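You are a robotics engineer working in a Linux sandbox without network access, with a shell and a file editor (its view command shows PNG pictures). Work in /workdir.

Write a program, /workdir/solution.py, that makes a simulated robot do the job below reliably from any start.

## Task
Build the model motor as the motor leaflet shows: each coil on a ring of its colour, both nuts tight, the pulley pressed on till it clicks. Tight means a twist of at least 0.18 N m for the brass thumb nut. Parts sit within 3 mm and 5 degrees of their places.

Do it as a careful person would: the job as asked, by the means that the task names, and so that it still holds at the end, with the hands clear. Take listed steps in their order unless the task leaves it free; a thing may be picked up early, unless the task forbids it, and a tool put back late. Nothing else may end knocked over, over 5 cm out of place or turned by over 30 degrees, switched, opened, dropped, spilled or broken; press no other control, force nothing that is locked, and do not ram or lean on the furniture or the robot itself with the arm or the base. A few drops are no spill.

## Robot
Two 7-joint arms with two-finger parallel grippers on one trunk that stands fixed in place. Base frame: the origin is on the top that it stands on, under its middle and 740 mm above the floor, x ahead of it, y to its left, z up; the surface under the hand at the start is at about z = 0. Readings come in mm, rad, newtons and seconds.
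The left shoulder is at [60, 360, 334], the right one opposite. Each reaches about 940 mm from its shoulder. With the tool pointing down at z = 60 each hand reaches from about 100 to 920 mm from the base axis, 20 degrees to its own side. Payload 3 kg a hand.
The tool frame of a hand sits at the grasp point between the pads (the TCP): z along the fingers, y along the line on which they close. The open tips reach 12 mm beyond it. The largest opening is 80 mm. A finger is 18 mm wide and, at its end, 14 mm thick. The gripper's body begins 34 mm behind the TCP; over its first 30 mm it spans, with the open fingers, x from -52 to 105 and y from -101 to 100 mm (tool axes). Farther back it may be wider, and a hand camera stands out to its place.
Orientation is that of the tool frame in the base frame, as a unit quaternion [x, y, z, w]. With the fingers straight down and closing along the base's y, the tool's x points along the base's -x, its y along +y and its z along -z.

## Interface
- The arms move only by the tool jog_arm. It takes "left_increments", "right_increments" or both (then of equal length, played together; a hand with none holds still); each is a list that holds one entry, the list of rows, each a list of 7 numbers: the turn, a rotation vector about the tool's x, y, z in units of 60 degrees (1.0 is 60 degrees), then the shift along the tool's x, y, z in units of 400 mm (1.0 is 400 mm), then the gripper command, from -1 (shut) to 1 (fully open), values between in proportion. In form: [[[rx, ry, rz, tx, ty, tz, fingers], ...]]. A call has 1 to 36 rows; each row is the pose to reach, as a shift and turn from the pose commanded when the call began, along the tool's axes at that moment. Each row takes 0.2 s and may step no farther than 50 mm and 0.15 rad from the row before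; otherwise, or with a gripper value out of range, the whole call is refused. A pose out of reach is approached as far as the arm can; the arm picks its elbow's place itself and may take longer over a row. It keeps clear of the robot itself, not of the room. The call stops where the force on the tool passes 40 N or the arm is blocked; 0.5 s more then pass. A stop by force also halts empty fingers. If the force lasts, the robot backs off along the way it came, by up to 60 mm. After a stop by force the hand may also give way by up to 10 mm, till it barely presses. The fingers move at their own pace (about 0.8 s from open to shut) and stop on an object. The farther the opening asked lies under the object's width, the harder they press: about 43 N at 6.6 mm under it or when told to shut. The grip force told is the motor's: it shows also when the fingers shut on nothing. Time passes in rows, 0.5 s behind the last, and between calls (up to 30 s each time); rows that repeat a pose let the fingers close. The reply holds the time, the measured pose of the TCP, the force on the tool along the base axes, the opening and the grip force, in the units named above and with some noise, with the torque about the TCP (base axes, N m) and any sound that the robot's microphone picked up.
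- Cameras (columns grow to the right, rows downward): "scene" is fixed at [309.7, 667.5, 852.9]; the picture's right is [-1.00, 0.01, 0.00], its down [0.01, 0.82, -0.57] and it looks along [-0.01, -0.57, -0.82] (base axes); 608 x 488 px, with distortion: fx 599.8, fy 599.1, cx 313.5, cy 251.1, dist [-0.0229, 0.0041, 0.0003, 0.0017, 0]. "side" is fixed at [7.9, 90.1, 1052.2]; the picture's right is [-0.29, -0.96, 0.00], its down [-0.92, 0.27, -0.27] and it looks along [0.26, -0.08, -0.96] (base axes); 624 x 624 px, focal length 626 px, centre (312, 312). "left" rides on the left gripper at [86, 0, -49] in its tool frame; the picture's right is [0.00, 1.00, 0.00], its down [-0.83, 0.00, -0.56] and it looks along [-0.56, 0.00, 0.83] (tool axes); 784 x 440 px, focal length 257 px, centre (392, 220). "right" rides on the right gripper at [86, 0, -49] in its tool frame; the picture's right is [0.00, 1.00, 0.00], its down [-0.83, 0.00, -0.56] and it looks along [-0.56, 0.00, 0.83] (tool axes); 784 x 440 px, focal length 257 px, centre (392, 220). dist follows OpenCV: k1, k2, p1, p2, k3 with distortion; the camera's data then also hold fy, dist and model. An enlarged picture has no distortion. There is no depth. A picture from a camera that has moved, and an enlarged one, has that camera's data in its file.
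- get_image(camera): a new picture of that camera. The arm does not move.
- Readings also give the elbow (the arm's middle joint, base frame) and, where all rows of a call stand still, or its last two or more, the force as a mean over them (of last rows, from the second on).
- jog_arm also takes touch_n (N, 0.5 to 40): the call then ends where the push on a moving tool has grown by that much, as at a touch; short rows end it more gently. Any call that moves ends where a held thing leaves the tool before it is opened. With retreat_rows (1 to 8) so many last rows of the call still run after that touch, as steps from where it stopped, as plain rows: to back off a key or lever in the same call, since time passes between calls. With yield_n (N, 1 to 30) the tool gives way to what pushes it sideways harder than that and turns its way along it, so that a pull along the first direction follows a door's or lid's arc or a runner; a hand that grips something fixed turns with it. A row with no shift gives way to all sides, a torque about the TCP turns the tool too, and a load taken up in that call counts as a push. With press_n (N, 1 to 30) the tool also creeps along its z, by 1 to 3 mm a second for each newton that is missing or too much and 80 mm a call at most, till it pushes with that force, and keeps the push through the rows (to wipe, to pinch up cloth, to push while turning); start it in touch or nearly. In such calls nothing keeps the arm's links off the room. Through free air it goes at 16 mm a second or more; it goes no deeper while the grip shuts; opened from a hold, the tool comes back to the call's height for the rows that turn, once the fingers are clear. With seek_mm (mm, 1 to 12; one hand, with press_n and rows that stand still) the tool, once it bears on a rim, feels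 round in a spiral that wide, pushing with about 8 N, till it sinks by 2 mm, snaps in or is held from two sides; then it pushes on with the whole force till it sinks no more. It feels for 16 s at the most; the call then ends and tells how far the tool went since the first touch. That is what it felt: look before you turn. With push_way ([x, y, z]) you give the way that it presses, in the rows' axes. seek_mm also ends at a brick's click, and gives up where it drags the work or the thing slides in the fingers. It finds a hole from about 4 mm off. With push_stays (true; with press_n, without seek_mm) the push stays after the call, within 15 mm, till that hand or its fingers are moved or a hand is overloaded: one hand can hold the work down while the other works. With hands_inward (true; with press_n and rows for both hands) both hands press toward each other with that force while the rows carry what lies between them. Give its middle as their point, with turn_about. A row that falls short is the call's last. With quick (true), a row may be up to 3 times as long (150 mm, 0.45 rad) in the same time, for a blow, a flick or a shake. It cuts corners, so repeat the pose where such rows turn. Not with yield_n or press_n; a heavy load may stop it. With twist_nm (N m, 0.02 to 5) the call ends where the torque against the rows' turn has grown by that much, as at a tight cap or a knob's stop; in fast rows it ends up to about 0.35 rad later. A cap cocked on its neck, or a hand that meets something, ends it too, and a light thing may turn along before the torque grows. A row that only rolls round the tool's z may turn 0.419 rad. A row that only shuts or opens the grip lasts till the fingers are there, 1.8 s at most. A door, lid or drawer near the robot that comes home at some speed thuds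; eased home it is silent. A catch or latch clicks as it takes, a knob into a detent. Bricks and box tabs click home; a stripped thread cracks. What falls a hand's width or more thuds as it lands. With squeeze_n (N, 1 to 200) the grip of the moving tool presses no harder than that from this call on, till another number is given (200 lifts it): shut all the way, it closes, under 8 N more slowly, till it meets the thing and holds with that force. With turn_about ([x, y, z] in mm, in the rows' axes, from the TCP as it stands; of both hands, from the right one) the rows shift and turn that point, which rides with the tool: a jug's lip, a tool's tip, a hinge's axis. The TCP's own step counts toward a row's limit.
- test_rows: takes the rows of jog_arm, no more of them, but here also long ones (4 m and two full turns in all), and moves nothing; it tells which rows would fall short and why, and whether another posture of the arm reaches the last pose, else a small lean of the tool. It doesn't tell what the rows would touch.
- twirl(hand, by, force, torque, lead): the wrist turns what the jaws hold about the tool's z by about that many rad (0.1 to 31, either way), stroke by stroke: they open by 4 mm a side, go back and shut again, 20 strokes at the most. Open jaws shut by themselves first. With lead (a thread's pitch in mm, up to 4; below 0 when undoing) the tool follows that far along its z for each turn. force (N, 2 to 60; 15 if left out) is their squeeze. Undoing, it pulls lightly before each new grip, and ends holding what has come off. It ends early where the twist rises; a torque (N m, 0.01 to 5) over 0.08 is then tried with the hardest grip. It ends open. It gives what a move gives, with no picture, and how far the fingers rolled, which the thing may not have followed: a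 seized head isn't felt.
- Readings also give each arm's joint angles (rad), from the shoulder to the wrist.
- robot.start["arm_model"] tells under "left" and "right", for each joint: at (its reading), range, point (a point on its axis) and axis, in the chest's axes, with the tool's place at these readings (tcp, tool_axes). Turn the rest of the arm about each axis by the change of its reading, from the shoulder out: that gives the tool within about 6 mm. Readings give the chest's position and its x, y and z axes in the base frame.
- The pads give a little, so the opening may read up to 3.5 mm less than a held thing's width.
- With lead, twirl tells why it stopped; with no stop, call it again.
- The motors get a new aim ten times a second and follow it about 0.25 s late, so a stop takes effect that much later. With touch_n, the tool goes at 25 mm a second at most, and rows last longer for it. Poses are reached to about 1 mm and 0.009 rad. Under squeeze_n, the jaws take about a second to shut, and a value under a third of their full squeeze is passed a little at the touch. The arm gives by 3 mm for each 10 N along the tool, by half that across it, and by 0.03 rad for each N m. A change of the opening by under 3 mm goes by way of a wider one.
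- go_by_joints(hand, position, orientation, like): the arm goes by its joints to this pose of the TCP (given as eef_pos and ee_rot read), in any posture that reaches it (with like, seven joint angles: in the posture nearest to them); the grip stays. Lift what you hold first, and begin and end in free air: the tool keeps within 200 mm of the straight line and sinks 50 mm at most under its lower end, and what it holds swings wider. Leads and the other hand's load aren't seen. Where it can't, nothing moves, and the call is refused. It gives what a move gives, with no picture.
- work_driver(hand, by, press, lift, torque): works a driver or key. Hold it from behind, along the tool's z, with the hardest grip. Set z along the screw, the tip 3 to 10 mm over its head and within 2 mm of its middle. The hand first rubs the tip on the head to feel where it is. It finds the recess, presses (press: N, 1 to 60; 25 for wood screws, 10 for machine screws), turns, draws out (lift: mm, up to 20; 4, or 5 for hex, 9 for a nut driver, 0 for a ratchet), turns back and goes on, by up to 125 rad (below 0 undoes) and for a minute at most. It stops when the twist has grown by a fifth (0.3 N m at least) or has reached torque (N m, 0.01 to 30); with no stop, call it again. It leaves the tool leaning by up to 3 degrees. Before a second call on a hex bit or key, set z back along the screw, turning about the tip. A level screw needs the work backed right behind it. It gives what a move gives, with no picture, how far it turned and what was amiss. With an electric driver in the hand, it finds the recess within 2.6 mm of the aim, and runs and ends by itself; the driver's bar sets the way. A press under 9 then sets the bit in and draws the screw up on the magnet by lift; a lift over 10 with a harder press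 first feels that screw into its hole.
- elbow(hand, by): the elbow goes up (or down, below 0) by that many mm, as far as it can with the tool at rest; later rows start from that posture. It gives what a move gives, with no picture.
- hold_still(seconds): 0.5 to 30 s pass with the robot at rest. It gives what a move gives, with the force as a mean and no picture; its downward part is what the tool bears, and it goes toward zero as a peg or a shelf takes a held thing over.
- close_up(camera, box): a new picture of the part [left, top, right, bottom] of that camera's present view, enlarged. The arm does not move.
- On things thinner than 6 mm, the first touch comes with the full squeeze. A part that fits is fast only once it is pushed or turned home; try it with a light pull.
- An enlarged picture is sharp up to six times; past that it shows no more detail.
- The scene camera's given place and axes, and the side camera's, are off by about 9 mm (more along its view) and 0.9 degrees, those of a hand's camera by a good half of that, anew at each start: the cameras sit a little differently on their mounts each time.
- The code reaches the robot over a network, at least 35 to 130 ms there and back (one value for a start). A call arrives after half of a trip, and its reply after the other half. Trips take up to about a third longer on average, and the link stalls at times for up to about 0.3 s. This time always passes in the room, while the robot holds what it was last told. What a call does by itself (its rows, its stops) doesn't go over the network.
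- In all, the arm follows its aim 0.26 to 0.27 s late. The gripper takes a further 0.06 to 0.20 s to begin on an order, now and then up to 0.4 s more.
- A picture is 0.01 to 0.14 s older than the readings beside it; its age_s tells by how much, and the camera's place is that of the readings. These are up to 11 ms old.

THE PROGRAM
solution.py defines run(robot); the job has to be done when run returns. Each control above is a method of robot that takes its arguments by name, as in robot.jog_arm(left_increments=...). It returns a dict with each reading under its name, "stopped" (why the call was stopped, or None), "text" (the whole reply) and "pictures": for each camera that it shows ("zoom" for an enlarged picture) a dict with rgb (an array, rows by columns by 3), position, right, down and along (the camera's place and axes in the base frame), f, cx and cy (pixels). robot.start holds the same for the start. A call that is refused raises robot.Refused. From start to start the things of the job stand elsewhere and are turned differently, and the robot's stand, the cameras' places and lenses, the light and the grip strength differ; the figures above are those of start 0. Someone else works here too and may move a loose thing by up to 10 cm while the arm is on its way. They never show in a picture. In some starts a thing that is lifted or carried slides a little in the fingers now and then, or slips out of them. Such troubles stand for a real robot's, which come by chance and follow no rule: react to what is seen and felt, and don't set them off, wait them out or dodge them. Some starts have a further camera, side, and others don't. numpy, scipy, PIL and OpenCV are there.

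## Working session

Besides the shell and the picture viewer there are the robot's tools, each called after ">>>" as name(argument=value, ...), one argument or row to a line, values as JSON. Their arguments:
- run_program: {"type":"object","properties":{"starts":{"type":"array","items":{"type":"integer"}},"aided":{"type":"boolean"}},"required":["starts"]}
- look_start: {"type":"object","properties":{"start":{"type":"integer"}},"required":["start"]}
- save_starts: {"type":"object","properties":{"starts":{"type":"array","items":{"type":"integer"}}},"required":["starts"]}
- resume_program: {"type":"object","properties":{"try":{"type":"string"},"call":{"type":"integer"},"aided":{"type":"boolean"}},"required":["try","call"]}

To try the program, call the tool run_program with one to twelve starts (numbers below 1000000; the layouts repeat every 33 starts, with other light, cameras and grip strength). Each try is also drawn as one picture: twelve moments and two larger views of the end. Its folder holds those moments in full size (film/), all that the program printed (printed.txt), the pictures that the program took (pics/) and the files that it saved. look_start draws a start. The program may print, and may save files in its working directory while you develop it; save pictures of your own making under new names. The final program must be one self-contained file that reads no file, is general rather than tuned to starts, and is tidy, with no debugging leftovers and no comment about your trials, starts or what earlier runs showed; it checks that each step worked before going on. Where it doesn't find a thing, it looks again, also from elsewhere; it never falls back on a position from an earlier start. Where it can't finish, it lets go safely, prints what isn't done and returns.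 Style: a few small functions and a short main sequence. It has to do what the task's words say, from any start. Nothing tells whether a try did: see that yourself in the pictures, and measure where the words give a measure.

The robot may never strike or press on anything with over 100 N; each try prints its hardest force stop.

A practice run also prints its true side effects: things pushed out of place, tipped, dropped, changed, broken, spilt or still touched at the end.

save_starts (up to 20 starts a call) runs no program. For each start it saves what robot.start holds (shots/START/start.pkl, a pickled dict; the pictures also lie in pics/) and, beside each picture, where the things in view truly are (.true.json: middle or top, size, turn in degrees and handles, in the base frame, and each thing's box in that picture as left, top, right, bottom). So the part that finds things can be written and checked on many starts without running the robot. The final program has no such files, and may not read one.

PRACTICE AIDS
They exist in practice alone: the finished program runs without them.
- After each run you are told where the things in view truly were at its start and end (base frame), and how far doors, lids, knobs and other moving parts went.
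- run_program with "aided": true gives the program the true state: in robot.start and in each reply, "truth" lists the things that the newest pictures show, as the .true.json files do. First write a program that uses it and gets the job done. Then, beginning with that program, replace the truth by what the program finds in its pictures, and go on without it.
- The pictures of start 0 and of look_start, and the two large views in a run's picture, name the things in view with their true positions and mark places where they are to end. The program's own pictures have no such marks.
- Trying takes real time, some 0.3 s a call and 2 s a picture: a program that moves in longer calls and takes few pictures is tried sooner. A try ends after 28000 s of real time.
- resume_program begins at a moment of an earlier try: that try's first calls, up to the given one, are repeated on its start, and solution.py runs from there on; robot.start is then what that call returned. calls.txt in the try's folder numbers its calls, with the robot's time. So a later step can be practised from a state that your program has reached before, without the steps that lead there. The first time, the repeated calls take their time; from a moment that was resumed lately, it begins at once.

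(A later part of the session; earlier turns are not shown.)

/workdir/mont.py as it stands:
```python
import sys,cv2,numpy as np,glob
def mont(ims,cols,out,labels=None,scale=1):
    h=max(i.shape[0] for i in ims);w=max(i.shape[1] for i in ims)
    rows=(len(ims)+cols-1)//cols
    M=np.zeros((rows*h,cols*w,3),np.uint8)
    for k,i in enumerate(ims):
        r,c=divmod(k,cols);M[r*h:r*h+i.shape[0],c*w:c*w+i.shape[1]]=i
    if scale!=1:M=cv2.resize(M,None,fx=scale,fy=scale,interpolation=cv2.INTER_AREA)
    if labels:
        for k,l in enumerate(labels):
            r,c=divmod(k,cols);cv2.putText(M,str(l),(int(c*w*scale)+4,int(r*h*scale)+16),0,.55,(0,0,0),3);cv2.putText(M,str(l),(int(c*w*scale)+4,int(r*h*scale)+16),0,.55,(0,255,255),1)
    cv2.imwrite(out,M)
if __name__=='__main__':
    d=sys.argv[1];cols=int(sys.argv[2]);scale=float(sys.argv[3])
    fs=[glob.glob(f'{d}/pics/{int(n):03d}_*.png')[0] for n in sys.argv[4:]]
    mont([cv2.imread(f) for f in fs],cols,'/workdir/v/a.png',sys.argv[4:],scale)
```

```bash
cd /workdir; cat src/j_main.py src/h_bench.py src/dev.py exp/full.py exp/skip.py exp/quick.py
```

```text
# ---------------------------------------------------------------- the job

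def leaflet(rings):
    """The steps of the leaflet in their order, given the colours of the rings."""
    coils = [Step(COILS[tint], core + 20 * UP, 46) for tint in ("red", "yellow", "blue")
             for core, own in zip(CORES, rings) if own == tint]
    return [Step(BUSH, 12 * UP, 20), *coils, Step(ROTOR, 14 * UP, 30),
            *(Step(SPACER, stud + 20 * UP, 100) for stud in STUDS), Step(BRIDGE, 80 * UP, 118), Step(BUSH, 82 * UP, 118),
            *(Step(NUT, stud + 90 * UP, 100) for stud in STUDS), Step(PULLEY, 106 * UP, 118)]


def free_hands(bench):
    """Puts down what a hand holds, and lifts the hands out of the work."""
    for hand in bench.hands:
        try:
            if hand.held:
                set_down(bench, hand)
        except Trouble as trouble:
            print(f"putting a part down: {trouble}")
            if hand.held:
                hand.held = None
                hand.jog(hand.aim[0] * [1, 1, 0], step=10, touch_n=4)
        if hand.pos[2] < 170 or not hand.opening:
            hand.fingers(hand.width + SPARE)
        if hand.pos[2] < 170:
            hand.jog(hand.aim[0] * [1, 1, 0] + 170 * UP, step=20, touch_n=15)


def try_step(bench, step):
    """Fetches a part, turns it over on the table as often as it needs, and puts it on the motor."""
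    for _ in range(4):
        hand = fetch(bench, step)
        if put_on(bench, hand, step):
            if step.kind is PULLEY or sits(bench, [look(hand)], step):
                return
            raise Trouble("it is not on its seat")
        set_down(bench, hand, handy_spots(bench, step))
    raise Trouble("it does not go on")


def there_already(bench, step):
    """True if a part for a step is missing from the table and turns out to be on its seat, a nut on its thread."""
    goal = step.done(bench.motor)
    if sum(gap(thing.middle, goal.middle) > 15 for thing in bench.parts(step.kind)) >= bench.wanted.count(step.kind):
        return False
    views = near_views(bench, bench.hands, goal.middle, (0, 0))
    return bool(views) and sits(bench, views, step, {NUT: 7.5, PULLEY: 0.0}.get(step.kind, 3.0))


def carry_out(bench, attempt, step):
    """Does one step; after a mishap it first looks round again."""
    if attempt:
        look_round(bench, attempt, [step.done(bench.motor)])
    if not (attempt and there_already(bench, step)):
        try_step(bench, step)
    elif step.kind is NUT:
        tighten_anew(bench, step)
    bench.add(step.kind, step.seat)


def withdraw(bench, attempt):
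    free_hands(bench)
    if not all([bench.park(hand) for hand in bench.hands]):
        raise Trouble("an arm does not get away")


def persist(bench, name, action, *details):
    """Tries an action until it works; after each mishap the hands are freed."""
    for attempt in range(8):
        try:
            if attempt:
                free_hands(bench)
            return action(bench, attempt, *details)
        except (Trouble, bench.hands[0].robot.Refused, ValueError, IndexError, cv2.error) as trouble:
            print(f"{name}, attempt {attempt + 1}: {trouble}")
            log("TROUBLE", trouble, "" if isinstance(trouble, Trouble) else __import__("traceback").format_exc())
            bench.failed += [bench.last] if bench.last else []
    raise Trouble(f"{name} did not work")


def run(robot):
    bench = Bench(robot)
    try:
        for step in leaflet(persist(bench, "looking over the table", survey)):
            log("=====", step.kind.name, robot.n)
            persist(bench, f"putting on the {step.kind.name}", carry_out, step)
        print("The motor is built.")
    except Trouble as trouble:
        print(f"Stopped: {trouble}. Not on the motor: {', '.join(kind.name for kind in bench.wanted)}.")
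    with suppress(Trouble):
        persist(bench, "clearing the hands", withdraw)

# ---------------------------------------------------------------- the bench

EYE, SIGHT = np.array([86.0, 0.0, -49.0]), np.array([-0.56, 0.0, 0.83])  # a hand's camera in the tool frame


class Bench:
    """The hands, and what is known of the things about them."""

    def __init__(self, robot):
        self.hands = [Hand(robot, side) for side in ("left", "right")]
        self.surroundings = robot_cloud(self.hands)
        self.motor = self.stand = None  # the motor is the base plate with all that sits on it
        self.stand_place = None  # where the stand was first seen
        self.wanted = list(PARTS)  # the kinds of the parts that are not yet on the motor
        self.loose = []
        self.last = None  # the plan that a hand last went for
        self.failed = []  # plans that came to nothing in this step

    def things(self):
        return [thing for thing in (self.motor, self.stand, *self.loose) if thing]

    def parts(self, kind):
        return [thing for thing in self.loose if thing.kind is kind]

    def cloud(self, *without):
        return np.vstack([self.surroundings] + [thing.skin for thing in self.things() if thing not in without])

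    def add(self, kind, seat):
        """Notes that a part is on the motor."""
        self.wanted.remove(kind)
        self.failed = []
        self.motor = self.motor.plus(kind.shape.at(seat))

    def park(self, hand):
        """Takes a hand high up to its own side; False if it does not get there."""
        side = np.sign(hand.chain.shoulder[1])
        pos = np.array([150.0, 750.0 * side, 380.0])
        if gap(hand.pos, pos) < 20:
            return True
        plans = reachable([Plan(hand, pos, pointing(yaw * side), pos) for yaw in (75, 0, 150)], self.surroundings)
        for rise in (0, 100):
            if rise:
                hand.jog(hand.aim[0] + rise * UP, touch_n=10)
            if any(travel(plan, self.cloud()) for plan in plans):
                return True
        return False

    def arrive(self, plans):
        """Takes a hand over the first plan that proves possible, the other hand out of its way; None if none does."""
        tried, failures = [], Counter()
        for plan in sorted(plans, key=lambda plan: plan.cost + 30 * sum(map(plan.resembles, self.failed))):
            hand, group = plan.hand, (plan.hand, round(plan.rot[2, 0], 1))
            if failures[group] >= 6 or any(map(plan.resembles, tried)):
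                continue
            tried.append(plan)
            failures[group] += 1
            self.last = plan
            if not self.park(self.hands[hand is self.hands[0]]):
                raise Trouble("the other arm does not get out of the way")
            if not hand.may_reach(plan.over, plan.rot):
                continue
            if not hand.held and abs(hand.width - plan.opening) > 1.5:
                hand.fingers(plan.opening)
            if travel(plan, self.cloud()) and hand.can_jog(plan.pos, plan.rot):
                return plan
        return None

    def levels(self, centre, reach):
        """The places about a centre at which a loose part could rest: on the table, on the stand and on the motor."""
        flat = grid(centre * [1, 1, 0], reach, 2)
        on_stand = self.stand.covers(flat) if self.stand else np.zeros(len(flat), bool)
        over_motor = flat[self.motor.covers(flat) & (gap(flat, self.motor.pos) > 20)]
        rods, on_motor = np.array(self.motor.shape.rods), []
        margins = cdist(over_motor[:, :2], self.motor.at(rods[:, :3] * [1, 1, 0])[:, :2]) - rods[:, 2]
        for z in {*rods[rods[:, 2] > 40, 4], *(block[3] for block in self.motor.shape.blocks)}:
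            rising = (rods[:, 3] < z + 10) & (rods[:, 4] > z)
            on_motor.append(over_motor[(margins[:, rising] > 11).all(1)] + z * UP)
        return flat[~on_stand & ~self.motor.covers(flat)], flat[on_stand] + SLAB_TOP * UP, np.vstack(on_motor)


def look(hand, point=None, span=None):
    """A view from a hand's camera: all of it, or enlarged so that it is about span wide at a point."""
    if point is None:
        return View(hand.robot.get_image(camera=hand.side)["pictures"][hand.side], hand)
    lens = hand.robot.start["pictures"][hand.side]
    size = np.array(lens["rgb"].shape[1::-1])
    x, y, depth = np.array([[0, 1, 0], np.cross(SIGHT, [0, 1, 0]), SIGHT]) @ (hand.rot.T @ (point - hand.pos) - EYE)
    half = size * np.clip(span * lens["f"] / depth / size[0], 1 / 6, 1) / 2
    middle = np.clip(size / 2 + lens["f"] * np.array([x, y]) / depth, half, size - half)
    reply = hand.robot.close_up(camera=hand.side, box=np.r_[middle - half, middle + half].round().astype(int).tolist())
    return View(reply["pictures"]["zoom"], hand)


def sweep(bench, hand, attempt, middle=0.0, reach=900.0):
    """Wide and enlarged views from high over a hand's half of the table; each attempt takes them from elsewhere."""
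    side, shift = np.sign(hand.chain.shoulder[1]), (0, 40, -40)[attempt % 3]
    rot, pairs = pointing(-90 * side, 34), []
    eyes = [np.array([x + shift, side * (20 + 100 * k + shift), 480])
            for k, x in enumerate((300, 380, 260, 340, 410, 280, 360, 290, 370))]
    for eye in eyes[::1 if abs(hand.pos[1]) < 400 else -1]:
        pos = eye - rot @ EYE
        if abs(eye[1] - middle) < reach and bench.arrive(reachable([Plan(hand, pos, rot, pos)], bench.surroundings)):
            pairs.append((look(hand), look(hand, eye * [1, 1, 0], 730)))
    return [wide for wide, _ in pairs], [large for _, large in pairs]


def near_views(bench, hands, target, wishes):
    """Views of a point from close by, one for each tilt wished for, with the hand turned another way for each."""
    cloud, views = bench.cloud(), []
    for wish in wishes:
        plans = []
        for hand, yaw, tilt, distance in product(hands, range(0, 360, 20), set(wishes), (200, 280)):
            rot = pointing(yaw, tilt)
            pos = target - rot @ (EYE + distance * SIGHT)
            if all(angle(rot[:, 1], view.tool[1][:, 1]) > 55 for view in views):
                plans.append(Plan(hand, pos, rot, pos, 4 * (tilt != wish) + distance / 10))
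        if plan := bench.arrive(reachable(with_room(plans, cloud, 20), cloud)):
            views.append(look(plan.hand, target, 380))
    return views


def take_stock(bench, wide, large):
    """Finds the stand and the loose parts in the views of a sweep; each is first looked for where its kind is kept."""
    area, found = (np.array([330.0, bench.motor.pos[1], 0.0]), (400, 540)), []
    for found_stand in search(STAND, wide, np.vstack(bench.levels(*area)[:2]) * [1, 1, 0])[:1]:
        if not bench.stand:
            bench.stand, bench.stand_place = found_stand, found_stand.pos
        elif gap(found_stand.pos, bench.stand.pos) > 4:
            bench.stand = found_stand
    table, stand, motor = bench.levels(*area)
    clear = table[KDTree(bench.surroundings[:, :2]).query(table[:, :2], distance_upper_bound=20)[0] > 20]
    orders = {SPACER: (stand, motor, clear), ROTOR: (np.vstack([table, stand * [1, 1, 0]]), stand, motor)}
    for kind, count in Counter(bench.wanted).items():
        own = []
        for places in orders.get(kind, (table, stand, motor)):
            if sum(thing.score > SURE + 0.06 for thing in own) < count:
                own = apart(own + search(kind, large, places, count, [bench.motor]), 15)
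        found += own[:count + 2]
    bench.loose = []
    for thing in apart(found, 12):
        if len(bench.parts(thing.kind)) < bench.wanted.count(thing.kind):
            bench.loose.append(thing)


def survey(bench, attempt):
    """Finds the base plate, fits the cameras to it, finds the parts and maps all else; gives the rings' colours."""
    bench.motor = bench.stand = None
    wide, large = {}, {}
    for hand in bench.hands:
        hand.jog(np.array([min(hand.pos[0], 520), hand.pos[1], 400.0]))
    for hand in bench.hands:
        wide[hand], large[hand] = sweep(bench, hand, attempt)
        hand.mount, hand.white = np.zeros(6), white_of(wide[hand])
    plates = search(PLATE, sum(wide.values(), []), grid(np.array([380.0, 0.0, 0.0]), (300, 760), 2))
    if not plates:
        raise Trouble("the base plate is not to be seen")
    far = {}
    for hand in bench.hands:
        far[hand] = nearest(wide[hand], plates[0], 4) + nearest(large[hand], plates[0], 4)
    for hand in sorted(bench.hands, key=lambda hand: -gap(hand.chain.shoulder, plates[0].pos)):
        bench.motor = calibrate(plates[0], far[hand], 10)
    reliefs = {view: points for views in wide.values() for view, points in relief(views).items()}
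    bench.surroundings = np.vstack([robot_cloud(bench.hands), obstacles(agreed_points(reliefs), [bench.motor])])
    for hand in bench.hands[::-1]:
        near = near_views(bench, [hand], bench.motor.at(30 * UP), (0, 34, 0, 34))
        plate = calibrate(bench.motor, far[hand] + near, 6)
        bench.motor = plate if len(near) > 2 else bench.motor
    take_stock(bench, sum(wide.values(), []), sum(large.values(), []))
    bench.surroundings = np.vstack([robot_cloud(bench.hands), obstacles(agreed_points(reliefs), bench.things())])
    for spacer in bench.parts(SPACER):
        if bench.stand and bench.stand.covers(spacer.pos) and spacer.axis[2] > 0.96:
            bench.stand = bench.stand.plus(PEG.at(spacer.within(bench.stand.pos, bench.stand.rot).pos))
    rings = [ring_tint(sum(large.values(), []), bench.motor.at(core + SLAB_TOP * UP)) for core in CORES]
    if any(rings.count(tint) != 2 for tint in COILS):
        raise Trouble("the colours of the rings are not clear")
    return rings


def ring_tint(views, centre):
    """The colour of the ring round a core."""
    hsv = np.vstack([colours(view, centre + ring(15.7, 40)) for view in views if gap(view.eye, centre) < 200])
    return max(COILS, key=lambda tint: tinted(hsv, tint).sum())


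def look_round(bench, attempt, screens):
    """Finds the motor, the stand and the loose parts anew, from above."""
    wide, large = [], []
    for hand in bench.hands:
        own = sweep(bench, hand, attempt - 1, bench.motor.pos[1], 480)
        wide, large = wide + own[0], large + own[1]
    bench.motor = refound(bench.motor, nearest(wide, bench.motor, 3), screens, 160)
    take_stock(bench, wide, large)


def refound(motor, views, screens, reach=24):
    """The motor as some views show it: about where it was, or else pushed aside by up to reach."""
    found = best(settled(motor, views, size, screens) for size in (1.5, 4.0))
    if found.score < SURE + 0.1:
        poses = [Thing(motor.kind, np.zeros(3), turn("z", yaw) @ motor.rot) for yaw in np.linspace(-reach, reach, 17) / 4]
        for guess in apart(guesses(poses, views[0], grid(motor.pos, reach, 4), 4.0, screens), 10)[:4]:
            other = settled(guess, views, 4.0, screens)
            found = other if other.score > max(found.score + 0.05, 0.8 * SURE) else found
    dump("motor", views, guess=motor, found=[found], screens=list(screens))
    return found

# ---- development only
import time as _time
_LOG = open("log.txt", "w")
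np.set_printoptions(suppress=True, precision=1, linewidth=200)
def log(*a):
    print(*a, file=_LOG, flush=True)
class Spy:
    def __init__(self, robot):
        self._r = robot; self.start = robot.start; self.Refused = robot.Refused; self.n = 0; self.k = 0; self.t = 0
    def __getattr__(self, name):
        def call(**kw):
            side = kw.get("hand") or kw.get("camera") or ("left" if "left_increments" in kw else "right")
            args = {k: v for k, v in kw.items() if not k.endswith("increments") and k not in ("hand", "camera", "like", "orientation", "position")}
            self.n += 1
            try:
                r = getattr(self._r, name)(**kw)
            except self.Refused as e:
                self.n -= 1
                log(f"  #{self.n} {name} {side} REFUSED {e}", np.round(kw.get("position", 0)), np.round(kw.get("like", 0), 2).tolist()); raise
            if isinstance(r, str): log("STR", r); return r
            extra = [l for l in r["text"].split("\n") if not l.startswith(("left_", "right_", "chest", "time_s", "left joints", "right joints", "head", "taken")) and "has an f" not in l and "stops so far" not in l]
            extra = [l.replace("the force on the tool changed by as much as was asked; the commanded pose now lies on the row's line, as far along as the tool got", "TOUCH") for l in extra]
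            if name == "test_rows":
                if "every row" not in r["text"]: log(f"  #{self.n} test {side[0]}", "NO CLEAR" if "no clear" in r["text"] else "other posture", len(kw[side + "_increments"][0]), *__import__("re").findall(r"\((row[^;]*);", r["text"])[:1])
            elif "time_s" in r:
                rows = kw.get(side + "_increments")
                d = np.array(rows[0][-1][3:6]) * 400 if rows else ""
                dq = f"dq {abs(np.array(kw['like']) - r[side + '_joint angles']).max():.2f}" if "like" in kw else ""
                log(f"  #{self.n} t{r['time_s']} {name} {side[0]} {d} {args or ''} -> {r[side + '_eef_pos']} F{r[side + '_contact_force']} T{r[side + '_wrist_torque'][2]} w{r[side + '_width']} g{r[side + '_grip_force']} {dq}", extra or "")
            else:
                for p in r["pictures"].values(): p["call"] = self.k; self.k += 1
                log(f"  #{self.n} {name} {side[0]} {args or ''} pic {self.k - 1}", extra or "")
            return r
        return call
import pickle as _pickle
_DUMPS = []
def dump(tag, views, **things):
    def plain(x):
        return [plain(y) for y in x] if isinstance(x, (list, tuple)) else (x.kind.name, x.pos, x.rot, x.score, (x.shape.rods, x.shape.blocks, x.shape.circles))
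    _DUMPS.append((tag, [dict(call=v.call, place=v.place, tool=v.tool, width=v.width, mount=v.hand.mount.copy(), white=v.hand.white, side=v.hand.side) for v in views], {k: plain(t) for k, t in things.items()}))
    _pickle.dump(_DUMPS, open("dumps.pkl", "wb"))
_init = View.__init__
def _spy_init(self, picture, hand):
    _init(self, picture, hand); self.call = picture.get("call"); self.width = hand.width
View.__init__ = _spy_init

class Enough(BaseException):
    pass
_log, _troubles = log, [0]
def log(*a):
    if a[0] == "=====": a = (*a, "wall", _time.strftime("%H:%M:%S"))
    _log(*a)
    if a[0] == "TROUBLE":
        _troubles[0] += 1
        if _troubles[0] >= MAX_TROUBLES: raise Enough()
MAX_TROUBLES = 7
_survey = survey
def survey(bench, attempt):
    rings = _survey(bench, attempt)
    _pickle.dump((bench.surroundings, (bench.motor.pos, bench.motor.rot), (bench.stand.pos, bench.stand.rot), [(f.kind.name, f.pos, f.rot) for f in bench.loose]), open("bench.pkl", "wb"))
    log("survey", len(bench.loose), [(t.kind.name, round(t.score, 2)) for t in bench.things() if t.score < 0.56], [h.mount[:3] for h in bench.hands])
    return rings
_run = run
def run(robot):
    import traceback
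    log("begin wall", _time.strftime("%H:%M:%S"))
    try:
        _run(Spy(robot))
    except Enough:
        print("ENOUGH")
    except Exception:
        log(traceback.format_exc()); raise
    log("cpu", _time.process_time(), "wall", _time.strftime("%H:%M:%S"))

# development: take the survey from an earlier run of the same start
import os as _os, glob as _glob, json as _json
def _earlier(bench):
    here = np.array(bench.hands[0].robot.start["left_eef_pos"])
    me = bench.hands[0].robot.start["pictures"]["left"]
    for f in sorted(_glob.glob("/workdir/runs/*/bench.pkl"))[::-1]:
        d = _os.path.dirname(f)
        j = _glob.glob(d + "/pics/000_left.json")
        if j and _os.path.exists(d + "/dumps.pkl") and np.allclose(_json.load(open(j[0]))["position"], me["position"], atol=0.06):
            return d
_full_survey = survey
def survey(bench, attempt):
    d = _earlier(bench)
    if not d: return _full_survey(bench, attempt)
    log("survey from", d)
    K = {k.name: k for k in PARTS}
    C, m, s, loose = _pickle.load(open(d + "/bench.pkl", "rb"))
    bench.surroundings = np.vstack([bench.surroundings, C[int(np.flatnonzero(C[:, 2] == 400)[-1]) + 1:]])
    bench.motor, bench.stand, bench.loose = Thing(PLATE, *m), Thing(STAND, *s), [Thing(K[n], p, r) for n, p, r in loose]
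    bench.stand_place = bench.stand.pos
    for sp in bench.parts(SPACER):
        if bench.stand.covers(sp.pos): bench.stand = bench.stand.plus(PEG.at(sp.within(bench.stand.pos, bench.stand.rot).pos))
    for tag, vs, ts in _pickle.load(open(d + "/dumps.pkl", "rb")):
        h = bench.hands[vs[0]["side"] == "right"]; h.mount, h.white = vs[0]["mount"], vs[0]["white"]
    for hand in bench.hands:
        hand.jog(np.array([min(hand.pos[0], 520), hand.pos[1], 400.0]))
    return ["yellow", "blue", "red"] * 2

def tighten(bench, hand, step):
    hand.held = None
    hand.read(hand.robot.twirl(hand=hand.side, by=5, force=15, torque=0.3, lead=1.0))
    hand.opening = hand.width
    if hand.width < NUT.width: raise Trouble("it does not get tight")
_sits = sits
def sits(bench, views, step, within=3.0):
    return _sits(bench, views, step, 7.5 if step.kind is NUT else within)
```

```bash
cd /workdir; cat src/e_see.py src/f_map.py src/g_find.py
```

```text
# ---------------------------------------------------------------- seeing: outlines against edges

FAINT = 0.05  # the contrast of an edge that counts half


class View:
    """A picture from a hand's camera."""

    def __init__(self, picture, hand):
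        self.hand, self.rgb, self.f = hand, np.ascontiguousarray(picture["rgb"], np.uint8), picture["f"]
        self.centre = np.array([picture["cx"], picture["cy"]]) - 0.5
        self.place = np.array(picture["position"], float)
        self.given = Rotation.from_matrix(np.transpose([picture[k] for k in ("right", "down", "along")])).as_matrix()
        self.tool, self.fingers = (hand.pos, hand.rot), [corners[:6] for corners in hand_boxes(hand.width)]
        self.fields = {}

    @property
    def eye(self):
        return self.place + self.given @ self.hand.mount[:3]

    @property
    def axes(self):
        return self.given @ spin(self.hand.mount[3:])

    @cached_property
    def hsv(self):
        return cv2.cvtColor((self.rgb / self.hand.white).astype(np.float32) / 255, cv2.COLOR_RGB2HSV)

    def project(self, points):
        local = (points - self.eye) @ self.axes
        return self.centre + self.f * local[..., :2] / np.maximum(local[..., 2:], 1)

    def rays(self, pixels):
        flat = (pixels - self.centre) / self.f
        return np.concatenate([flat, np.ones_like(flat[..., :1])], -1) @ self.axes.T

    def inside(self, pixels):
        return ((pixels > 3) & (pixels < np.array(self.rgb.shape[1::-1]) - 4)).all(-1)

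    def shows(self, points):
        """Which points are in the picture and not behind the fingers."""
        pos, rot = self.tool
        return self.inside(self.project(points)) & ~behind_boxes((points - pos) @ rot, (self.eye - pos) @ rot,
                                                                 *self.fingers)

    def clear(self):
        """The picture's pixels that the fingers leave free."""
        mask = np.ones(self.rgb.shape[:2], np.uint8)
        for low, high in zip(*self.fingers):
            corners = np.array(list(product(*zip(low - 3, high + 3)))) @ self.tool[1].T + self.tool[0]
            cv2.fillConvexPoly(mask, cv2.convexHull(self.project(corners).astype(np.int32)), 0)
        return mask

    def pixel(self, point):
        """The size of a pixel at a point."""
        return max((point - self.eye) @ self.axes[:, 2], 1) / self.f

    def shrink(self, point, size):
        """The factor by which to shrink the picture for pixels of about that size at a point."""
        return 2 ** (np.clip(round(2 * np.log2(size / self.pixel(point))), 0, 8) / 2)

    def edges(self, shrink):
        """Each pixel's contrast, and the contrast times the cosine and the sine of twice its direction."""
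        if shrink not in self.fields:
            image = cv2.resize(self.rgb, None, fx=1 / shrink, fy=1 / shrink, interpolation=cv2.INTER_AREA)
            image = cv2.GaussianBlur(image.astype(np.float32), (0, 0), 0.6)
            logs = np.log(image + 25)
            logs -= 0.7 * logs.mean(2, keepdims=True)  # colour counts more than shade
            x, y = (cv2.Scharr(logs, -1, *way) / 10 for way in ((1, 0), (0, 1)))
            xx, yy, xy = (x * x).sum(2), (y * y).sum(2), (x * y).sum(2)
            strength = np.sqrt(xx + yy) + 1e-6
            self.fields[shrink] = np.dstack([strength, (xx - yy) / strength, 2 * xy / strength])
        return self.fields[shrink]

    def across(self, pixels, normals, shrink):
        """The contrast at pixels, and how much of it runs along the normals (from -1 to 1)."""
        field = sample(self.edges(shrink), (pixels + 0.5) / shrink - 0.5)
        x, y = normals[..., 0], normals[..., 1]
        return field[..., 0], (field[..., 1] * (x * x - y * y) + field[..., 2] * 2 * x * y) / (field[..., 0] + 1e-9)


def white_of(views):
    """A camera's colour cast, from the bright, pale surfaces that it saw."""
    pixels = np.vstack([view.rgb[::8, ::8].reshape(-1, 3) for view in views]) + 1.0
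    pixels = pixels[pixels.max(1) < 250]
    pale = pixels[pixels.min(1) > np.percentile(pixels.min(1), 65)]
    return np.median(pale / pale.mean(1, keepdims=True), 0)


def sample(image, pixels):
    return cv2.remap(image, pixels.astype(np.float32), None, cv2.INTER_LINEAR)


def behind_boxes(points, eye, low, high):
    a, b = ((bound - points[:, None]) / (eye - points + 1e-9)[:, None] for bound in (low, high))
    return (np.maximum(np.minimum(a, b).max(2), 0) < np.minimum(np.maximum(a, b).min(2), 1)).any(1)


def behind(points, eye, thing):
    """Which points a thing hides from an eye."""
    points, eye = (points - thing.pos) @ thing.rot, (eye - thing.pos) @ thing.rot
    hidden = np.zeros(len(points), bool)
    if thing.shape.rods:
        rods, way = np.array(thing.shape.rods, float), (eye - points + 1e-9)[:, None]
        off, flat = points[:, None, :2] - rods[:, :2], (way[..., :2] ** 2).sum(2)
        middle = -(off * way[..., :2]).sum(2) / flat
        half = np.sqrt(np.maximum(middle ** 2 - ((off ** 2).sum(2) - (rods[:, 2] - 0.1) ** 2) / flat, 0))
        a, b = ((z - points[:, 2:]) / way[..., 2] for z in (rods[:, 3] + 0.1, rods[:, 4] - 0.1))
        enter, leave = np.maximum(middle - half, np.minimum(a, b)), np.minimum(middle + half, np.maximum(a, b))
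        hidden |= (np.maximum(enter, 0) < np.minimum(leave, 1)).any(1)
    for x, y, bottom, top in thing.shape.blocks:
        hidden |= behind_boxes(points, eye, np.array([[-x, -y, bottom]]) + 0.1, np.array([[x, y, top]]) - 0.1)
    return hidden


def outline(thing, view, screens=()):
    """The edges that a thing should show in a view: their points, their normals in the picture, their lengths there."""
    eye, parts = (view.eye - thing.pos) @ thing.rot, [thing.shape.rims]
    for x, y, radius, bottom, top in thing.shape.rods:
        bearing, reach = np.arctan2(eye[1] - y, eye[0] - x), gap(eye, np.array([x, y, 0]))
        for side in (-1, 1) if reach > radius and top - bottom > 4 else ():
            t = bearing + side * np.arccos(radius / reach)
            foot = x + radius * np.cos(t), y + radius * np.sin(t)
            parts.append(line((*foot, bottom), (*foot, top)))
    edges = np.vstack(parts)
    points, stretches = thing.at(edges[:, :3]), edges[:, 3:] @ thing.rot.T
    seen, raised = view.shows(points), points + 1.5 * unit(view.eye - points)
    for screen in (thing, *screens):
        seen &= ~behind(raised, view.eye, screen)
    along = view.project(points[seen] + stretches[seen] / 2) - view.project(points[seen] - stretches[seen] / 2)
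    return points[seen], unit(along)[:, ::-1] * [1, -1], np.linalg.norm(along, axis=1)


def agreement(thing, view, shifts, size, screens=()):
    """For each shift of a thing, how well a view's edges follow its outline; and the outline's length in mm."""
    points, normals, lengths = outline(thing, view, screens)
    if len(points) < 8:
        return np.zeros(len(shifts)), 0.0
    contrast, along = view.across(view.project(points + shifts[:, None]), normals, view.shrink(thing.middle, size))
    return (along * contrast / (contrast + FAINT)) @ lengths / lengths.sum(), lengths.sum() * view.pixel(thing.middle)


def misfits(thing, view, size, screens=()):
    """For the outline's points: how far off the nearest edge is (pixels), its weight, and the pull per mm of a shift."""
    points, normals, lengths = outline(thing, view, screens)
    if len(points) < 8:
        return np.zeros((0, 3)), np.zeros(0), np.zeros(0), np.zeros((0, 3))
    shrink, pixels, steps = view.shrink(thing.middle, size), view.project(points), np.arange(-3, 3.1, 0.5)
    contrast, along = view.across(pixels[:, None] + steps[:, None] * shrink * normals[:, None], normals[:, None], shrink)
    profile = gaussian_filter1d(contrast * np.maximum(along, 0), 1.0, axis=1, mode="nearest")
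    before, here, after = profile[:, :-2], profile[:, 1:-1], profile[:, 2:]
    merit = (here > before) * (here >= after) * here / (here + FAINT) * np.exp(-steps[1:-1] ** 2 / 8)
    best = np.arange(len(points)), merit.argmax(1)
    offsets = steps[1:-1][best[1]] + 0.25 * (before - after)[best] / ((before - 2 * here + after)[best] - 1e-9)
    slope = np.c_[normals, -((pixels - view.centre) / view.f * normals).sum(1)] @ view.axes.T
    pull = slope * view.f / shrink / ((points - view.eye) @ view.axes[:, 2:])
    return points, np.clip(offsets, -3, 3), merit[best] * np.minimum(lengths / shrink / 3, 1), pull


def robust_step(jacobian, offsets, weights, give, gone):
    """The change that best removes offsets, where each unknown may give so much and has gone so far already."""
    change, stiffness = np.zeros(len(give)), 1 / (np.asarray(give, float) + 1e-6) ** 2
    for spread in (1.5, 0.8, 0.5, 0.4):
        weighted = jacobian.T * weights / (1 + ((offsets - jacobian @ change) / spread) ** 2)
        change = np.linalg.solve(weighted @ jacobian + np.diag(stiffness), weighted @ offsets - stiffness * gone)
    return change


def fit(thing, views, give, sizes, axes=np.eye(3), screens=()):
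    """A thing moved onto the views' edges; give is how far it may shift along and turn about the axes (mm, rad)."""
    thing, gone = replace(thing), np.zeros(6)
    for size in sizes:
        points, offsets, weights, pull = map(np.concatenate, zip(*[misfits(thing, v, size, screens) for v in views]))
        middle = thing.middle
        jacobian = np.c_[pull @ axes, np.cross(points - middle, pull) @ axes]
        change = robust_step(jacobian, offsets, weights, give, gone)
        gone, twist = gone + change, spin(axes @ change[3:])
        thing.pos, thing.rot = middle + axes @ change[:3] + twist @ (thing.pos - middle), twist @ thing.rot
    scores, lengths = np.transpose([np.hstack(agreement(thing, v, np.zeros((1, 3)), sizes[-1], screens)) for v in views])
    thing.score = scores @ lengths / (lengths.sum() + 10)
    return thing


# ---------------------------------------------------------------- seeing: the heights of the surroundings

CELL, CORNER, CELLS = 8.0, np.array([-160.0, -1000.0]), (115, 250)
FLOOR = -740.0


def texture(view):
    """A picture's fine pattern at even contrast, blank where the fingers are."""
    image = cv2.GaussianBlur(np.log(view.rgb.mean(2, dtype=np.float32) + 30), (0, 0), 0.6)
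    fine = image - cv2.GaussianBlur(image, (0, 0), 2.5)
    return fine / np.sqrt(cv2.GaussianBlur(fine ** 2, (0, 0), 2.5) + 0.015 ** 2) * view.clear()


def level_map(view, z):
    """The matrix that takes (x, y, 1) on a level plane to a view's pixels."""
    lens = np.array([[view.f, 0, view.centre[0]], [0, view.f, view.centre[1]], [0, 0, 1]])
    return lens @ view.axes.T @ np.c_[np.eye(3)[:, :2], z * UP - view.eye]


def matched_points(view, others, patterns):
    """The points (in the camera's axes) at which a view's pattern is found again in others from the same height."""
    levels = view.eye[2] - 1 / np.linspace(1 / (view.eye[2] + 20), 1 / (view.eye[2] - 300), 110)
    best, found = np.zeros((2, *patterns[view][::2, ::2].shape), np.float32)
    for z in (FLOOR, *levels):
        back, likeness = np.linalg.inv(level_map(view, z)), []
        for other in others:
            warped = cv2.warpPerspective(patterns[other], level_map(other, z) @ back, view.rgb.shape[1::-1],
                                         flags=cv2.INTER_LINEAR | cv2.WARP_INVERSE_MAP)
            likeness.append(cv2.GaussianBlur(cv2.pyrDown(patterns[view] * warped), (0, 0), 1.0))
        score = (np.sum(likeness, 0) - np.min(likeness, 0)) / (len(others) - 1)
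        found[score > best], best = z, np.maximum(best, score)
    contrast = view.edges(1)[..., 0]
    on_edge = (contrast > 0.6 * cv2.dilate(contrast, np.ones((9, 9), np.uint8)))[::2, ::2]
    rows, columns = np.nonzero((best > 0.36) & on_edge & (found > FLOOR))
    rays = view.rays(2.0 * np.c_[columns, rows])
    return rays * ((found[rows, columns] - view.eye[2]) / rays[:, 2])[:, None] @ view.axes


def relief(views):
    """For each of a row of views, the points in space that it shares with its neighbours."""
    patterns = {view: texture(view) for view in views}
    return {view: matched_points(view, sorted(views, key=lambda v: abs(v.eye[1] - view.eye[1]))[1:5], patterns)
            for view in views}


def agreed_points(reliefs):
    """The raised points that at least three views found, in the base frame."""
    clouds = [view.eye + points @ view.axes.T for view, points in reliefs.items()]
    clouds = [cloud[cloud[:, 2] > 12] for cloud in clouds]
    points = np.vstack(clouds)
    votes = sum(np.isfinite(KDTree(cloud).query(points, distance_upper_bound=5)[0]) for cloud in clouds)
    return points[votes >= 3]


def obstacles(points, things):
    """A cloud for all that stands about, from seen points; what these show of known things is left out."""
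    for thing in things:
        points = points[KDTree(thing.skin).query(points)[0] > 14]
    cells = ((points[:, :2] - CORNER) // CELL).astype(int)
    inside = ((cells >= 0) & (cells < CELLS)).all(1)
    tops, counts = np.zeros((2, *CELLS), np.float32)
    np.maximum.at(tops, tuple(cells[inside].T), points[inside, 2])
    np.add.at(counts, tuple(cells[inside].T), 1)
    tops[cv2.blur(counts, (3, 3)) < 1] = 0
    tops = cv2.morphologyEx(tops, cv2.MORPH_CLOSE, np.ones((5, 5), np.uint8))
    _, islands, sizes, _ = cv2.connectedComponentsWithStats((tops > 0).astype(np.uint8))
    tops[sizes[islands, cv2.CC_STAT_AREA] < 40] = 0
    ahead = int((350 - CORNER[0]) / CELL)  # the plain tops and the backs of tall things out there do not show
    tall = np.where(tops[ahead:] > 190, tops[ahead:] + 40, 0)
    tops[ahead:] = np.maximum(tops[ahead:], cv2.dilate(tall, np.ones((9, 1), np.uint8), anchor=(0, 8)))
    sides = cv2.erode(tops, np.ones((3, 3), np.uint8))
    return np.array([(*(CORNER + CELL * (np.array(cell) + 0.5)), z) for cell in zip(*np.nonzero(tops))
                     for z in np.arange(tops[cell], min(sides[cell] + 8, tops[cell] - 1), -14)]).reshape(-1, 3)


# ---------------------------------------------------------------- seeing: finding things

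# From which hue to which, and the least saturation.
TINTS = {"red": (-14, 11, 0.35), "orange": (12, 24, 0.5), "bronze": (20, 34, 0.58), "wood": (26, 38, 0.38),
         "yellow": (33, 60, 0.38), "green": (120, 147, 0.38), "blue": (214, 240, 0.3), "copper": (8, 30, 0.4)}
SURE = 0.48  # the score from which a thing counts as seen


def tinted(hsv, tint):
    low, high, least = TINTS[tint]
    return ((hsv[..., 0] - low) % 360 < high - low) & (hsv[..., 1] > least) & (hsv[..., 2] > 0.06)


def colours(view, points):
    columns, rows = view.project(points[view.shows(points)]).round().astype(int).T
    return view.hsv[rows, columns]


def likely(kind, view, places):
    """Those places that are in view and have the tints of a kind about them."""
    lift = min(0.8 * kind.shape.height, 45 if kind is ROTOR else SLAB_TOP) * UP
    places = places[view.inside(view.project(places + lift))]
    for tint in kind.tints:
        if len(places):
            side = int(2 * kind.reach / view.pixel(places.mean(0) + lift)) + 1
            near = cv2.blur(tinted(view.hsv, tint).astype(np.float32), (side, side))
            places = places[map_coordinates(near, view.project(places + lift).T[::-1], order=0) > kind.share]
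    return places


def resting(kind, tilts):
    """The ways in which a kind can lie on a level surface at some tilts, with its middle over the origin."""
    poses = []
    for tilt in tilts:
        step = 6 if kind.shape.blocks else 15 if tilt % 180 else 360
        for yaw in range(0, 180 if kind.reversible else 360, step):
            thing = Thing(kind, np.zeros(3), turn("z", yaw) @ turn("x", tilt))
            poses.append(thing.moved(-np.r_[thing.middle[:2], thing.skin[:, 2].min()]))
    return poses


def best(things):
    return max(things, key=lambda thing: thing.score)


def nearest(views, thing, count):
    return sorted(views, key=lambda view: gap(view.eye, thing.pos))[:count]


def apart(things, least):
    """The best things, without those that lie near a better one."""
    kept = []
    for thing in sorted(things, key=lambda thing: -thing.score):
        if all(gap(thing.middle, other.middle) > least for other in kept):
            kept.append(thing)
    return kept


def guesses(poses, view, places, size, screens):
    """The poses and places at which a thing's outline follows a view's edges best."""
    side = max(view.eye[2] / 7, 25)
    patches = np.unique(places // [side, side, 5], axis=0, return_inverse=True)[1].ravel()
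    for patch in np.unique(patches):
        own = places[patches == patch]
        scores = np.array([agreement(pose.moved(own.mean(0)), view, own - own.mean(0), size, screens)[0]
                           for pose in poses])
        while scores.max() > 0.22:
            pose, place = np.unravel_index(scores.argmax(), scores.shape)
            yield replace(poses[pose].moved(own[place]), score=scores.max())
            scores[:, gap(own, own[place]) < 20] = 0


def overlap(thing, view):
    """How well a thing covers the patch of its tint, from 0 to 1."""
    points = grid(thing.middle, thing.kind.reach + 9, max(1.2, thing.kind.reach / 20))
    points = points[view.shows(points) & (gap(points, thing.middle) < thing.kind.reach + 9)]
    covered, hsv = behind(points + 50 * unit(points - view.eye), view.eye, thing), colours(view, points)
    patch = tinted(hsv, thing.kind.tints[0])
    if patch.sum() < 20:
        return 0.0
    patch |= tinted(hsv, "copper") & (thing.shape is BOBBIN)
    return (covered & patch).sum() / (covered | patch).sum()


def scales(thing, views, size):
    """Pixel sizes to fit at, from size down to the finest that the views give."""
    finest = max(0.3, min(view.pixel(thing.middle) for view in views))
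    return [*np.geomspace(max(size, finest), finest, 4), finest]


def settled(thing, views, size, screens=()):
    """A resting thing, fitted to views from a guess that is good to about size."""
    loose = thing.kind is ROTOR or thing.kind is BRIDGE and thing.axis[2] < 0.999
    thing = fit(thing, views, [8, 8, 0.1 + 3 * loose, 0.1 * loose, 0.1 * loose, 0.2], scales(thing, views, size),
                screens=screens)
    if thing.kind.small or thing.kind is STAND:
        thing.score = (thing.score + np.mean([overlap(thing, view) for view in views])) / 2
    return thing


def placed(thing, view, shifts, screens=()):
    """A thing at that one of some shifts at which its outline follows a view's edges best."""
    scores = agreement(thing, view, shifts, 1.0, screens)[0]
    return replace(thing.moved(shifts[scores.argmax()]), score=scores.max())


def examined(kind, place, views, screens):
    """The small thing that lies within about 10 mm of a place, in the resting pose that suits the views best."""
    rough = [placed(pose.moved(place), views[0], grid(np.zeros(3), 10, 1), screens) for pose in resting(kind, kind.tilts)]
    for pose in rough:
        pose.score += overlap(pose, views[0]) + (abs(pose.axis[2]) > 0.9)
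    return best(settled(pose, views, 1.2, screens) for pose in sorted(rough, key=lambda pose: -pose.score)[:5])


def search(kind, views, places, count=1, screens=()):
    """The things of a kind that views show at some places, the best first; places lie on a grid of 2 mm."""
    size, found = 2.0 if kind.small or kind is SPACER else 4.0, []
    places = places[~((places - places[:1])[:, :2].round() % size).any(1)]
    for tilt in kind.tilts[:1 if kind.small else None]:
        poses, rough = resting(kind, [tilt]), []
        for view in views:
            own = places[abs(places[:, 1] - view.eye[1]) < (110 if len(views) > 4 else np.inf)]
            rough += guesses(poses, view, likely(kind, view, own), size, screens)
        for thing in apart(rough, max(10, kind.reach / 2))[:6 + 2 * count if kind.tints else 30]:
            own = nearest([view for view in views if view.shows(thing.middle[None])[0]], thing, 6)
            own = [view for view in own if view.hand is own[0].hand][:3]
            if own:
                found.append(examined(kind, thing.pos, own, screens) if kind.small else settled(thing, own, size, screens))
        found = apart([thing for thing in found if thing.score > SURE], 15)
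        if sum(thing.score > SURE + 0.15 for thing in found) >= count:
            break
    return found


def calibrate(plate, views, size):
    """Fits the mount of one hand's camera, and the plate's place, to its views of the plate."""
    hand, gone = views[0].hand, np.r_[np.zeros(6), views[0].hand.mount]
    for size in np.geomspace(size, 0.35, 9):
        rows = []
        for view in views:
            points, offsets, weights, pull = misfits(plate, view, size)
            rows.append(np.c_[pull, np.cross(points - plate.pos, pull), -pull @ view.axes,
                              -np.cross(points - view.eye, pull) @ view.axes, offsets, weights])
        rows = np.vstack(rows)
        change = robust_step(rows[:, :12], rows[:, 12], rows[:, 13], [50, 50, 0, 0, 0, 0.2] + [4] * 3 + [0.008] * 3, gone)
        gone = gone + change
        plate, hand.mount = replace(plate, pos=plate.pos + change[:3], rot=spin(change[3:6]) @ plate.rot), gone[6:]
    return fit(plate, views, np.zeros(6), [0.35])
```

```bash
cd /workdir; ls runs | tail -20; cat tr.sh lg.sh py.sh dv.py exp/n3.py; nproc; free -g
```

```text
028_start170
028_start171
028_start184
028_start185
028_start187
028_start196
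029_start200
029_start202
029_start208
029_start209
029_start210
029_start211
030_start22
031_start22
032_start170
032_start184
032_start187
032_start200
032_start208
032_start209
#!/bin/bash
# tr.sh RUN [before] : lines before each trouble
grep -v "get_image\|close_up" /workdir/runs/$1/log.txt | grep -B${2:-6} "TROUBLE" | sed "s/the commanded pose is now the measured one//" | cut -c1-${3:-250}
#!/bin/bash
# lg.sh RUN PATTERN [before] [after] [width]
grep -v 'test_rows.*every row' runs/$1/log.txt | sed 's/np.float64//g;s/array//g;s/it found no way there; nothing moved//;s/the commanded pose is now the measured one//;s/go_by_joints/go/;s/jog_arm/jog/;s/ T-\?[0-9.]* / /' | grep -m${6:-1} -B${3:-5} -A${4:-3} -- "$2" | cut -c1-${5:-190}
#!/bin/bash
cd /workdir; PYTHONPATH=/workdir:$PYTHONPATH exec python3 "$@"
"""offline access to the sources"""
import glob,pickle,json,sys,time
import numpy as np
np.set_printoptions(suppress=True,precision=2,linewidth=200)
for _f in sorted(glob.glob('/workdir/src/[a-z]_*.py')):
    exec(compile(open(_f).read(),_f,'exec'),globals())
def log(*a): print(*a)
def dump(*a,**k): pass
class Fake:
    def __init__(s,i): s.start=pickle.load(open(f'/workdir/shots/{i}/start.pkl','rb'))
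def fake_hands(i=0):
    r=Fake(i);return [Hand(r,s) for s in('left','right')]
import cv2,os
from mont import mont
class H0:
    def __init__(s,mount=None): s.mount=np.zeros(6) if mount is None else np.array(mount,float);s.width=80.;s.white=np.ones(3)
_CAM=np.array([[0,1,0],[-0.8290,0,-0.5592],[-0.5592,0,0.8290]]).T
def pic(f):
    j=json.load(open(f[:-4]+'.json'));j['rgb']=cv2.imread(f)[:,:,::-1].copy();return j
def view(f,hand=None,width=80.,n=None):
    if n is not None: f=glob.glob(f'/workdir/runs/{f}/pics/{n:03d}_*.png')[0]
    j=pic(f);h=hand or H0();A=Rotation.from_matrix(np.transpose([j[k] for k in('right','down','along')])).as_matrix()
    h.rot=A@_CAM.T;h.pos=np.array(j['position'])-h.rot@[86,0,-49];h.width=width
    v=View(j,h);v.name=f;return v
def draw(v,things,scale=1,screens=(),im=None,col=(0,255,0),label=True):
    if im is None: im=cv2.resize(v.rgb[:,:,::-1],None,fx=scale,fy=scale,interpolation=cv2.INTER_CUBIC)
    for t in things:
        p,n,l=outline(t,v,screens)
        for uv in (v.project(p)+.5)*scale-.5: cv2.circle(im,tuple(np.round(uv*8).astype(int).tolist()),6,col,-1,cv2.LINE_AA,3)
        if label and len(p): cv2.putText(im,f'{t.kind.name} {t.score:.2f}',tuple((v.project(p).max(0)*scale).astype(int).tolist()),0,.4,(0,255,255),1)
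    return im
def crop(v,t,half,out=240,screens=(),dots=True):
    c=v.project(t.middle);r=half/v.pixel(t.middle);k=out/(2*r)
    M=np.array([[k,0,out/2-k*c[0]],[0,k,out/2-k*c[1]]]);im=cv2.warpAffine(v.rgb[:,:,::-1].copy(),M,(out,out),flags=cv2.INTER_CUBIC)
    if dots:
        for uv in v.project(outline(t,v,screens)[0]): cv2.circle(im,tuple(np.round((M@[*uv,1])*8).astype(int).tolist()),7,(0,255,0),-1,cv2.LINE_AA,3)
    return im
KINDS={'bronze bush':BUSH,'brass thumb nut':NUT,'belt pulley':PULLEY,'spacer tube':SPACER,'magnet rotor':ROTOR,'bearing bridge':BRIDGE,**{k.name:k for k in COILS.values()}}
def true_things(i):
    from truth import things
    out=[]
    for t in things(i%33):
        k=KINDS.get(t['name'])
        if k:
            x=Thing(k,np.array([*t['centre'][:2],t['foot_top_z'][0]],float),turn('z',t['yaw']+90));x.t=t;out.append(x)
    return out
def load_survey(run,L=None,R=None):
    L=L or H0();R=R or H0();wide=[];tiles=[];h=None
    for f in sorted(glob.glob(f'/workdir/runs/{run}/pics/*.png')):
        b=os.path.basename(f)
        if b.startswith('000'):continue
        if 'zoom' not in b: h=L if 'left' in b else R;wide.append(view(f,h))
        else: tiles.append(view(f,h))
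        if len(tiles)==18:break
    for h in(L,R):h.white=white_of([v for v in wide if v.hand is h])
    return wide,tiles
def plan_view(points,k=1.0):
    im=np.zeros((int(1050*k),int(2000*k),3),np.uint8);p=points[np.argsort(points[:,2])]
    ij=((p[:,:2]-CORNER)*k).astype(int);ok=((ij>=0)&(ij<im.shape[:2])).all(1);ij=ij[ok];z=p[ok,2]
    c=cv2.applyColorMap((np.sqrt(np.clip((z+10)/300,0,1))*255).astype(np.uint8)[:,None],cv2.COLORMAP_TURBO)[:,0]
    for dx in(0,1):
        for dy in(0,1): im[np.minimum(ij[:,0]+dx,im.shape[0]-1),np.minimum(ij[:,1]+dy,im.shape[1]-1)]=c
    return im
STARTS=(34,38,40,53,55,54,62,42,36,39,52,64)

PLATES={34:(315,30),38:(315,30),40:(315,-70),53:(315,30),55:(265,-420),54:(315,-270),62:(265,-20),42:(315,-70),36:(315,130),39:(315,30),52:(315,230),64:(315,30)}
def calibrated(s):
    m=pickle.load(open('/workdir/v/mounts.pkl','rb'))[s];L,R=H0(m[0]),H0(m[1]);W,T=load_survey(f'019_start{s}',L,R)
    return L,R,W,T,Thing(PLATE,np.array([*PLATES[s],.3]))
KN={k.name:k for k in (*PARTS,PLATE,STAND)}
def dumps(run):
    files=[f for f in sorted(glob.glob(f'/workdir/runs/{run}/pics/*.png'),key=lambda f:int(os.path.basename(f).split('_')[0])) if not os.path.basename(f).startswith('000')]
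    def th(x):
        if isinstance(x,list): return [th(y) for y in x]
        k=KN[x[0]]
        return Thing(replace(k,shape=Shape(*x[4])) if k is PLATE else k,x[1],x[2],x[3])
    class D:
        def __init__(s,tag,vs,ts): s.tag=tag;s.vs=vs;s.__dict__.update({k:th(t) for k,t in ts.items()});s.k=vs[0]['call']
        @property
        def view(s):
            d=s.vs[0];h=H0(d['mount']);h.white=d['white'];v=view(files[d['call']],h,d['width']);v.tool=d['tool'];assert np.allclose(v.place,d['place']);return v
    return [D(*d) for d in pickle.load(open(f'/workdir/runs/{run}/dumps.pkl','rb'))]
def show(ds,cols=4,scale=.5,out='v/a.png',dots=True):
    ims=[]
    for d in ds:
        v=d.view;ims.append(draw(v,(d.found or [d.guess]) if dots else [],1,getattr(d,'screens',()),label=False))
    mont(ims,cols,'/workdir/'+out,[f"{d.tag} {d.k} {d.guess.kind.name} {d.found[0].score if d.found else 0:.2f}" for d in ds],scale)
def surveyed(run):
    """hands, wide views, large views and the plate of a dev run"""
    H={'left':H0(),'right':H0()}
    for tag,vs,ts in pickle.load(open(f'/workdir/runs/{run}/dumps.pkl','rb')): H[vs[0]['side']].mount=vs[0]['mount']
    W,T=load_survey(run,H['left'],H['right'])
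    return H,W,T,Thing(PLATE,*pickle.load(open(f'/workdir/runs/{run}/bench.pkl','rb'))[1])
def bench_of(run):
    K={k.name:k for k in PARTS};C,m,s,lo=pickle.load(open(f'/workdir/runs/{run}/bench.pkl','rb'));b=Bench(Fake(int(run.split('start')[1])%33))
    b.surroundings=np.vstack([b.surroundings,C[int(np.flatnonzero(C[:,2]==400)[-1])+1:]]);b.motor,b.stand,b.loose=Thing(PLATE,*m),Thing(STAND,*s),[Thing(K[n],p,r) for n,p,r in lo];b.stand_place=b.stand.pos
    for sp in b.parts(SPACER):
        if b.stand.covers(sp.pos): b.stand=b.stand.plus(PEG.at(sp.within(b.stand.pos,b.stand.rot).pos))
    return b
from dv import *
def upto(run,k):
    b=bench_of(run);steps=leaflet(['yellow','blue','red']*2)
    for step in steps[:k]:
        b.loose.remove(max(b.parts(step.kind),key=lambda t:(t.axis[2]>.9,min(gap(t.pos,h.chain.shoulder) for h in b.hands))));b.add(step.kind,step.seat)
    return b,steps
if __name__=='__main__':
    b,steps=upto('028_start170',11);th=b.parts(BUSH)[0];cloud=b.cloud(th)
    print(th.middle,th.axis,b.stand.pos,b.stand.rot[:,0])
    G=grasps(b.hands[1],th,True);W=with_room(G,cloud);R=reachable(W,cloud)
    print(len(G),len(W),len(R))
    for p in W[:40]: print(p.pos,p.rot[:,2],round(np.degrees(np.arctan2(p.rot[1,2],p.rot[0,2]))),p.opening,round(p.room(cloud),1),p.q)
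    im=plan_view(np.vstack([cloud,th.skin]),3)[int(160*3):int(660*3),int(400*3):int(900*3)]
    cv2.imwrite('v/a.png',cv2.resize(im,None,fx=.6,fy=.6,interpolation=cv2.INTER_AREA)*2)
2
               total        used        free      shared  buff/cache   available
Mem:               3           0           3           0           0           3
Swap:              0           0           0
```

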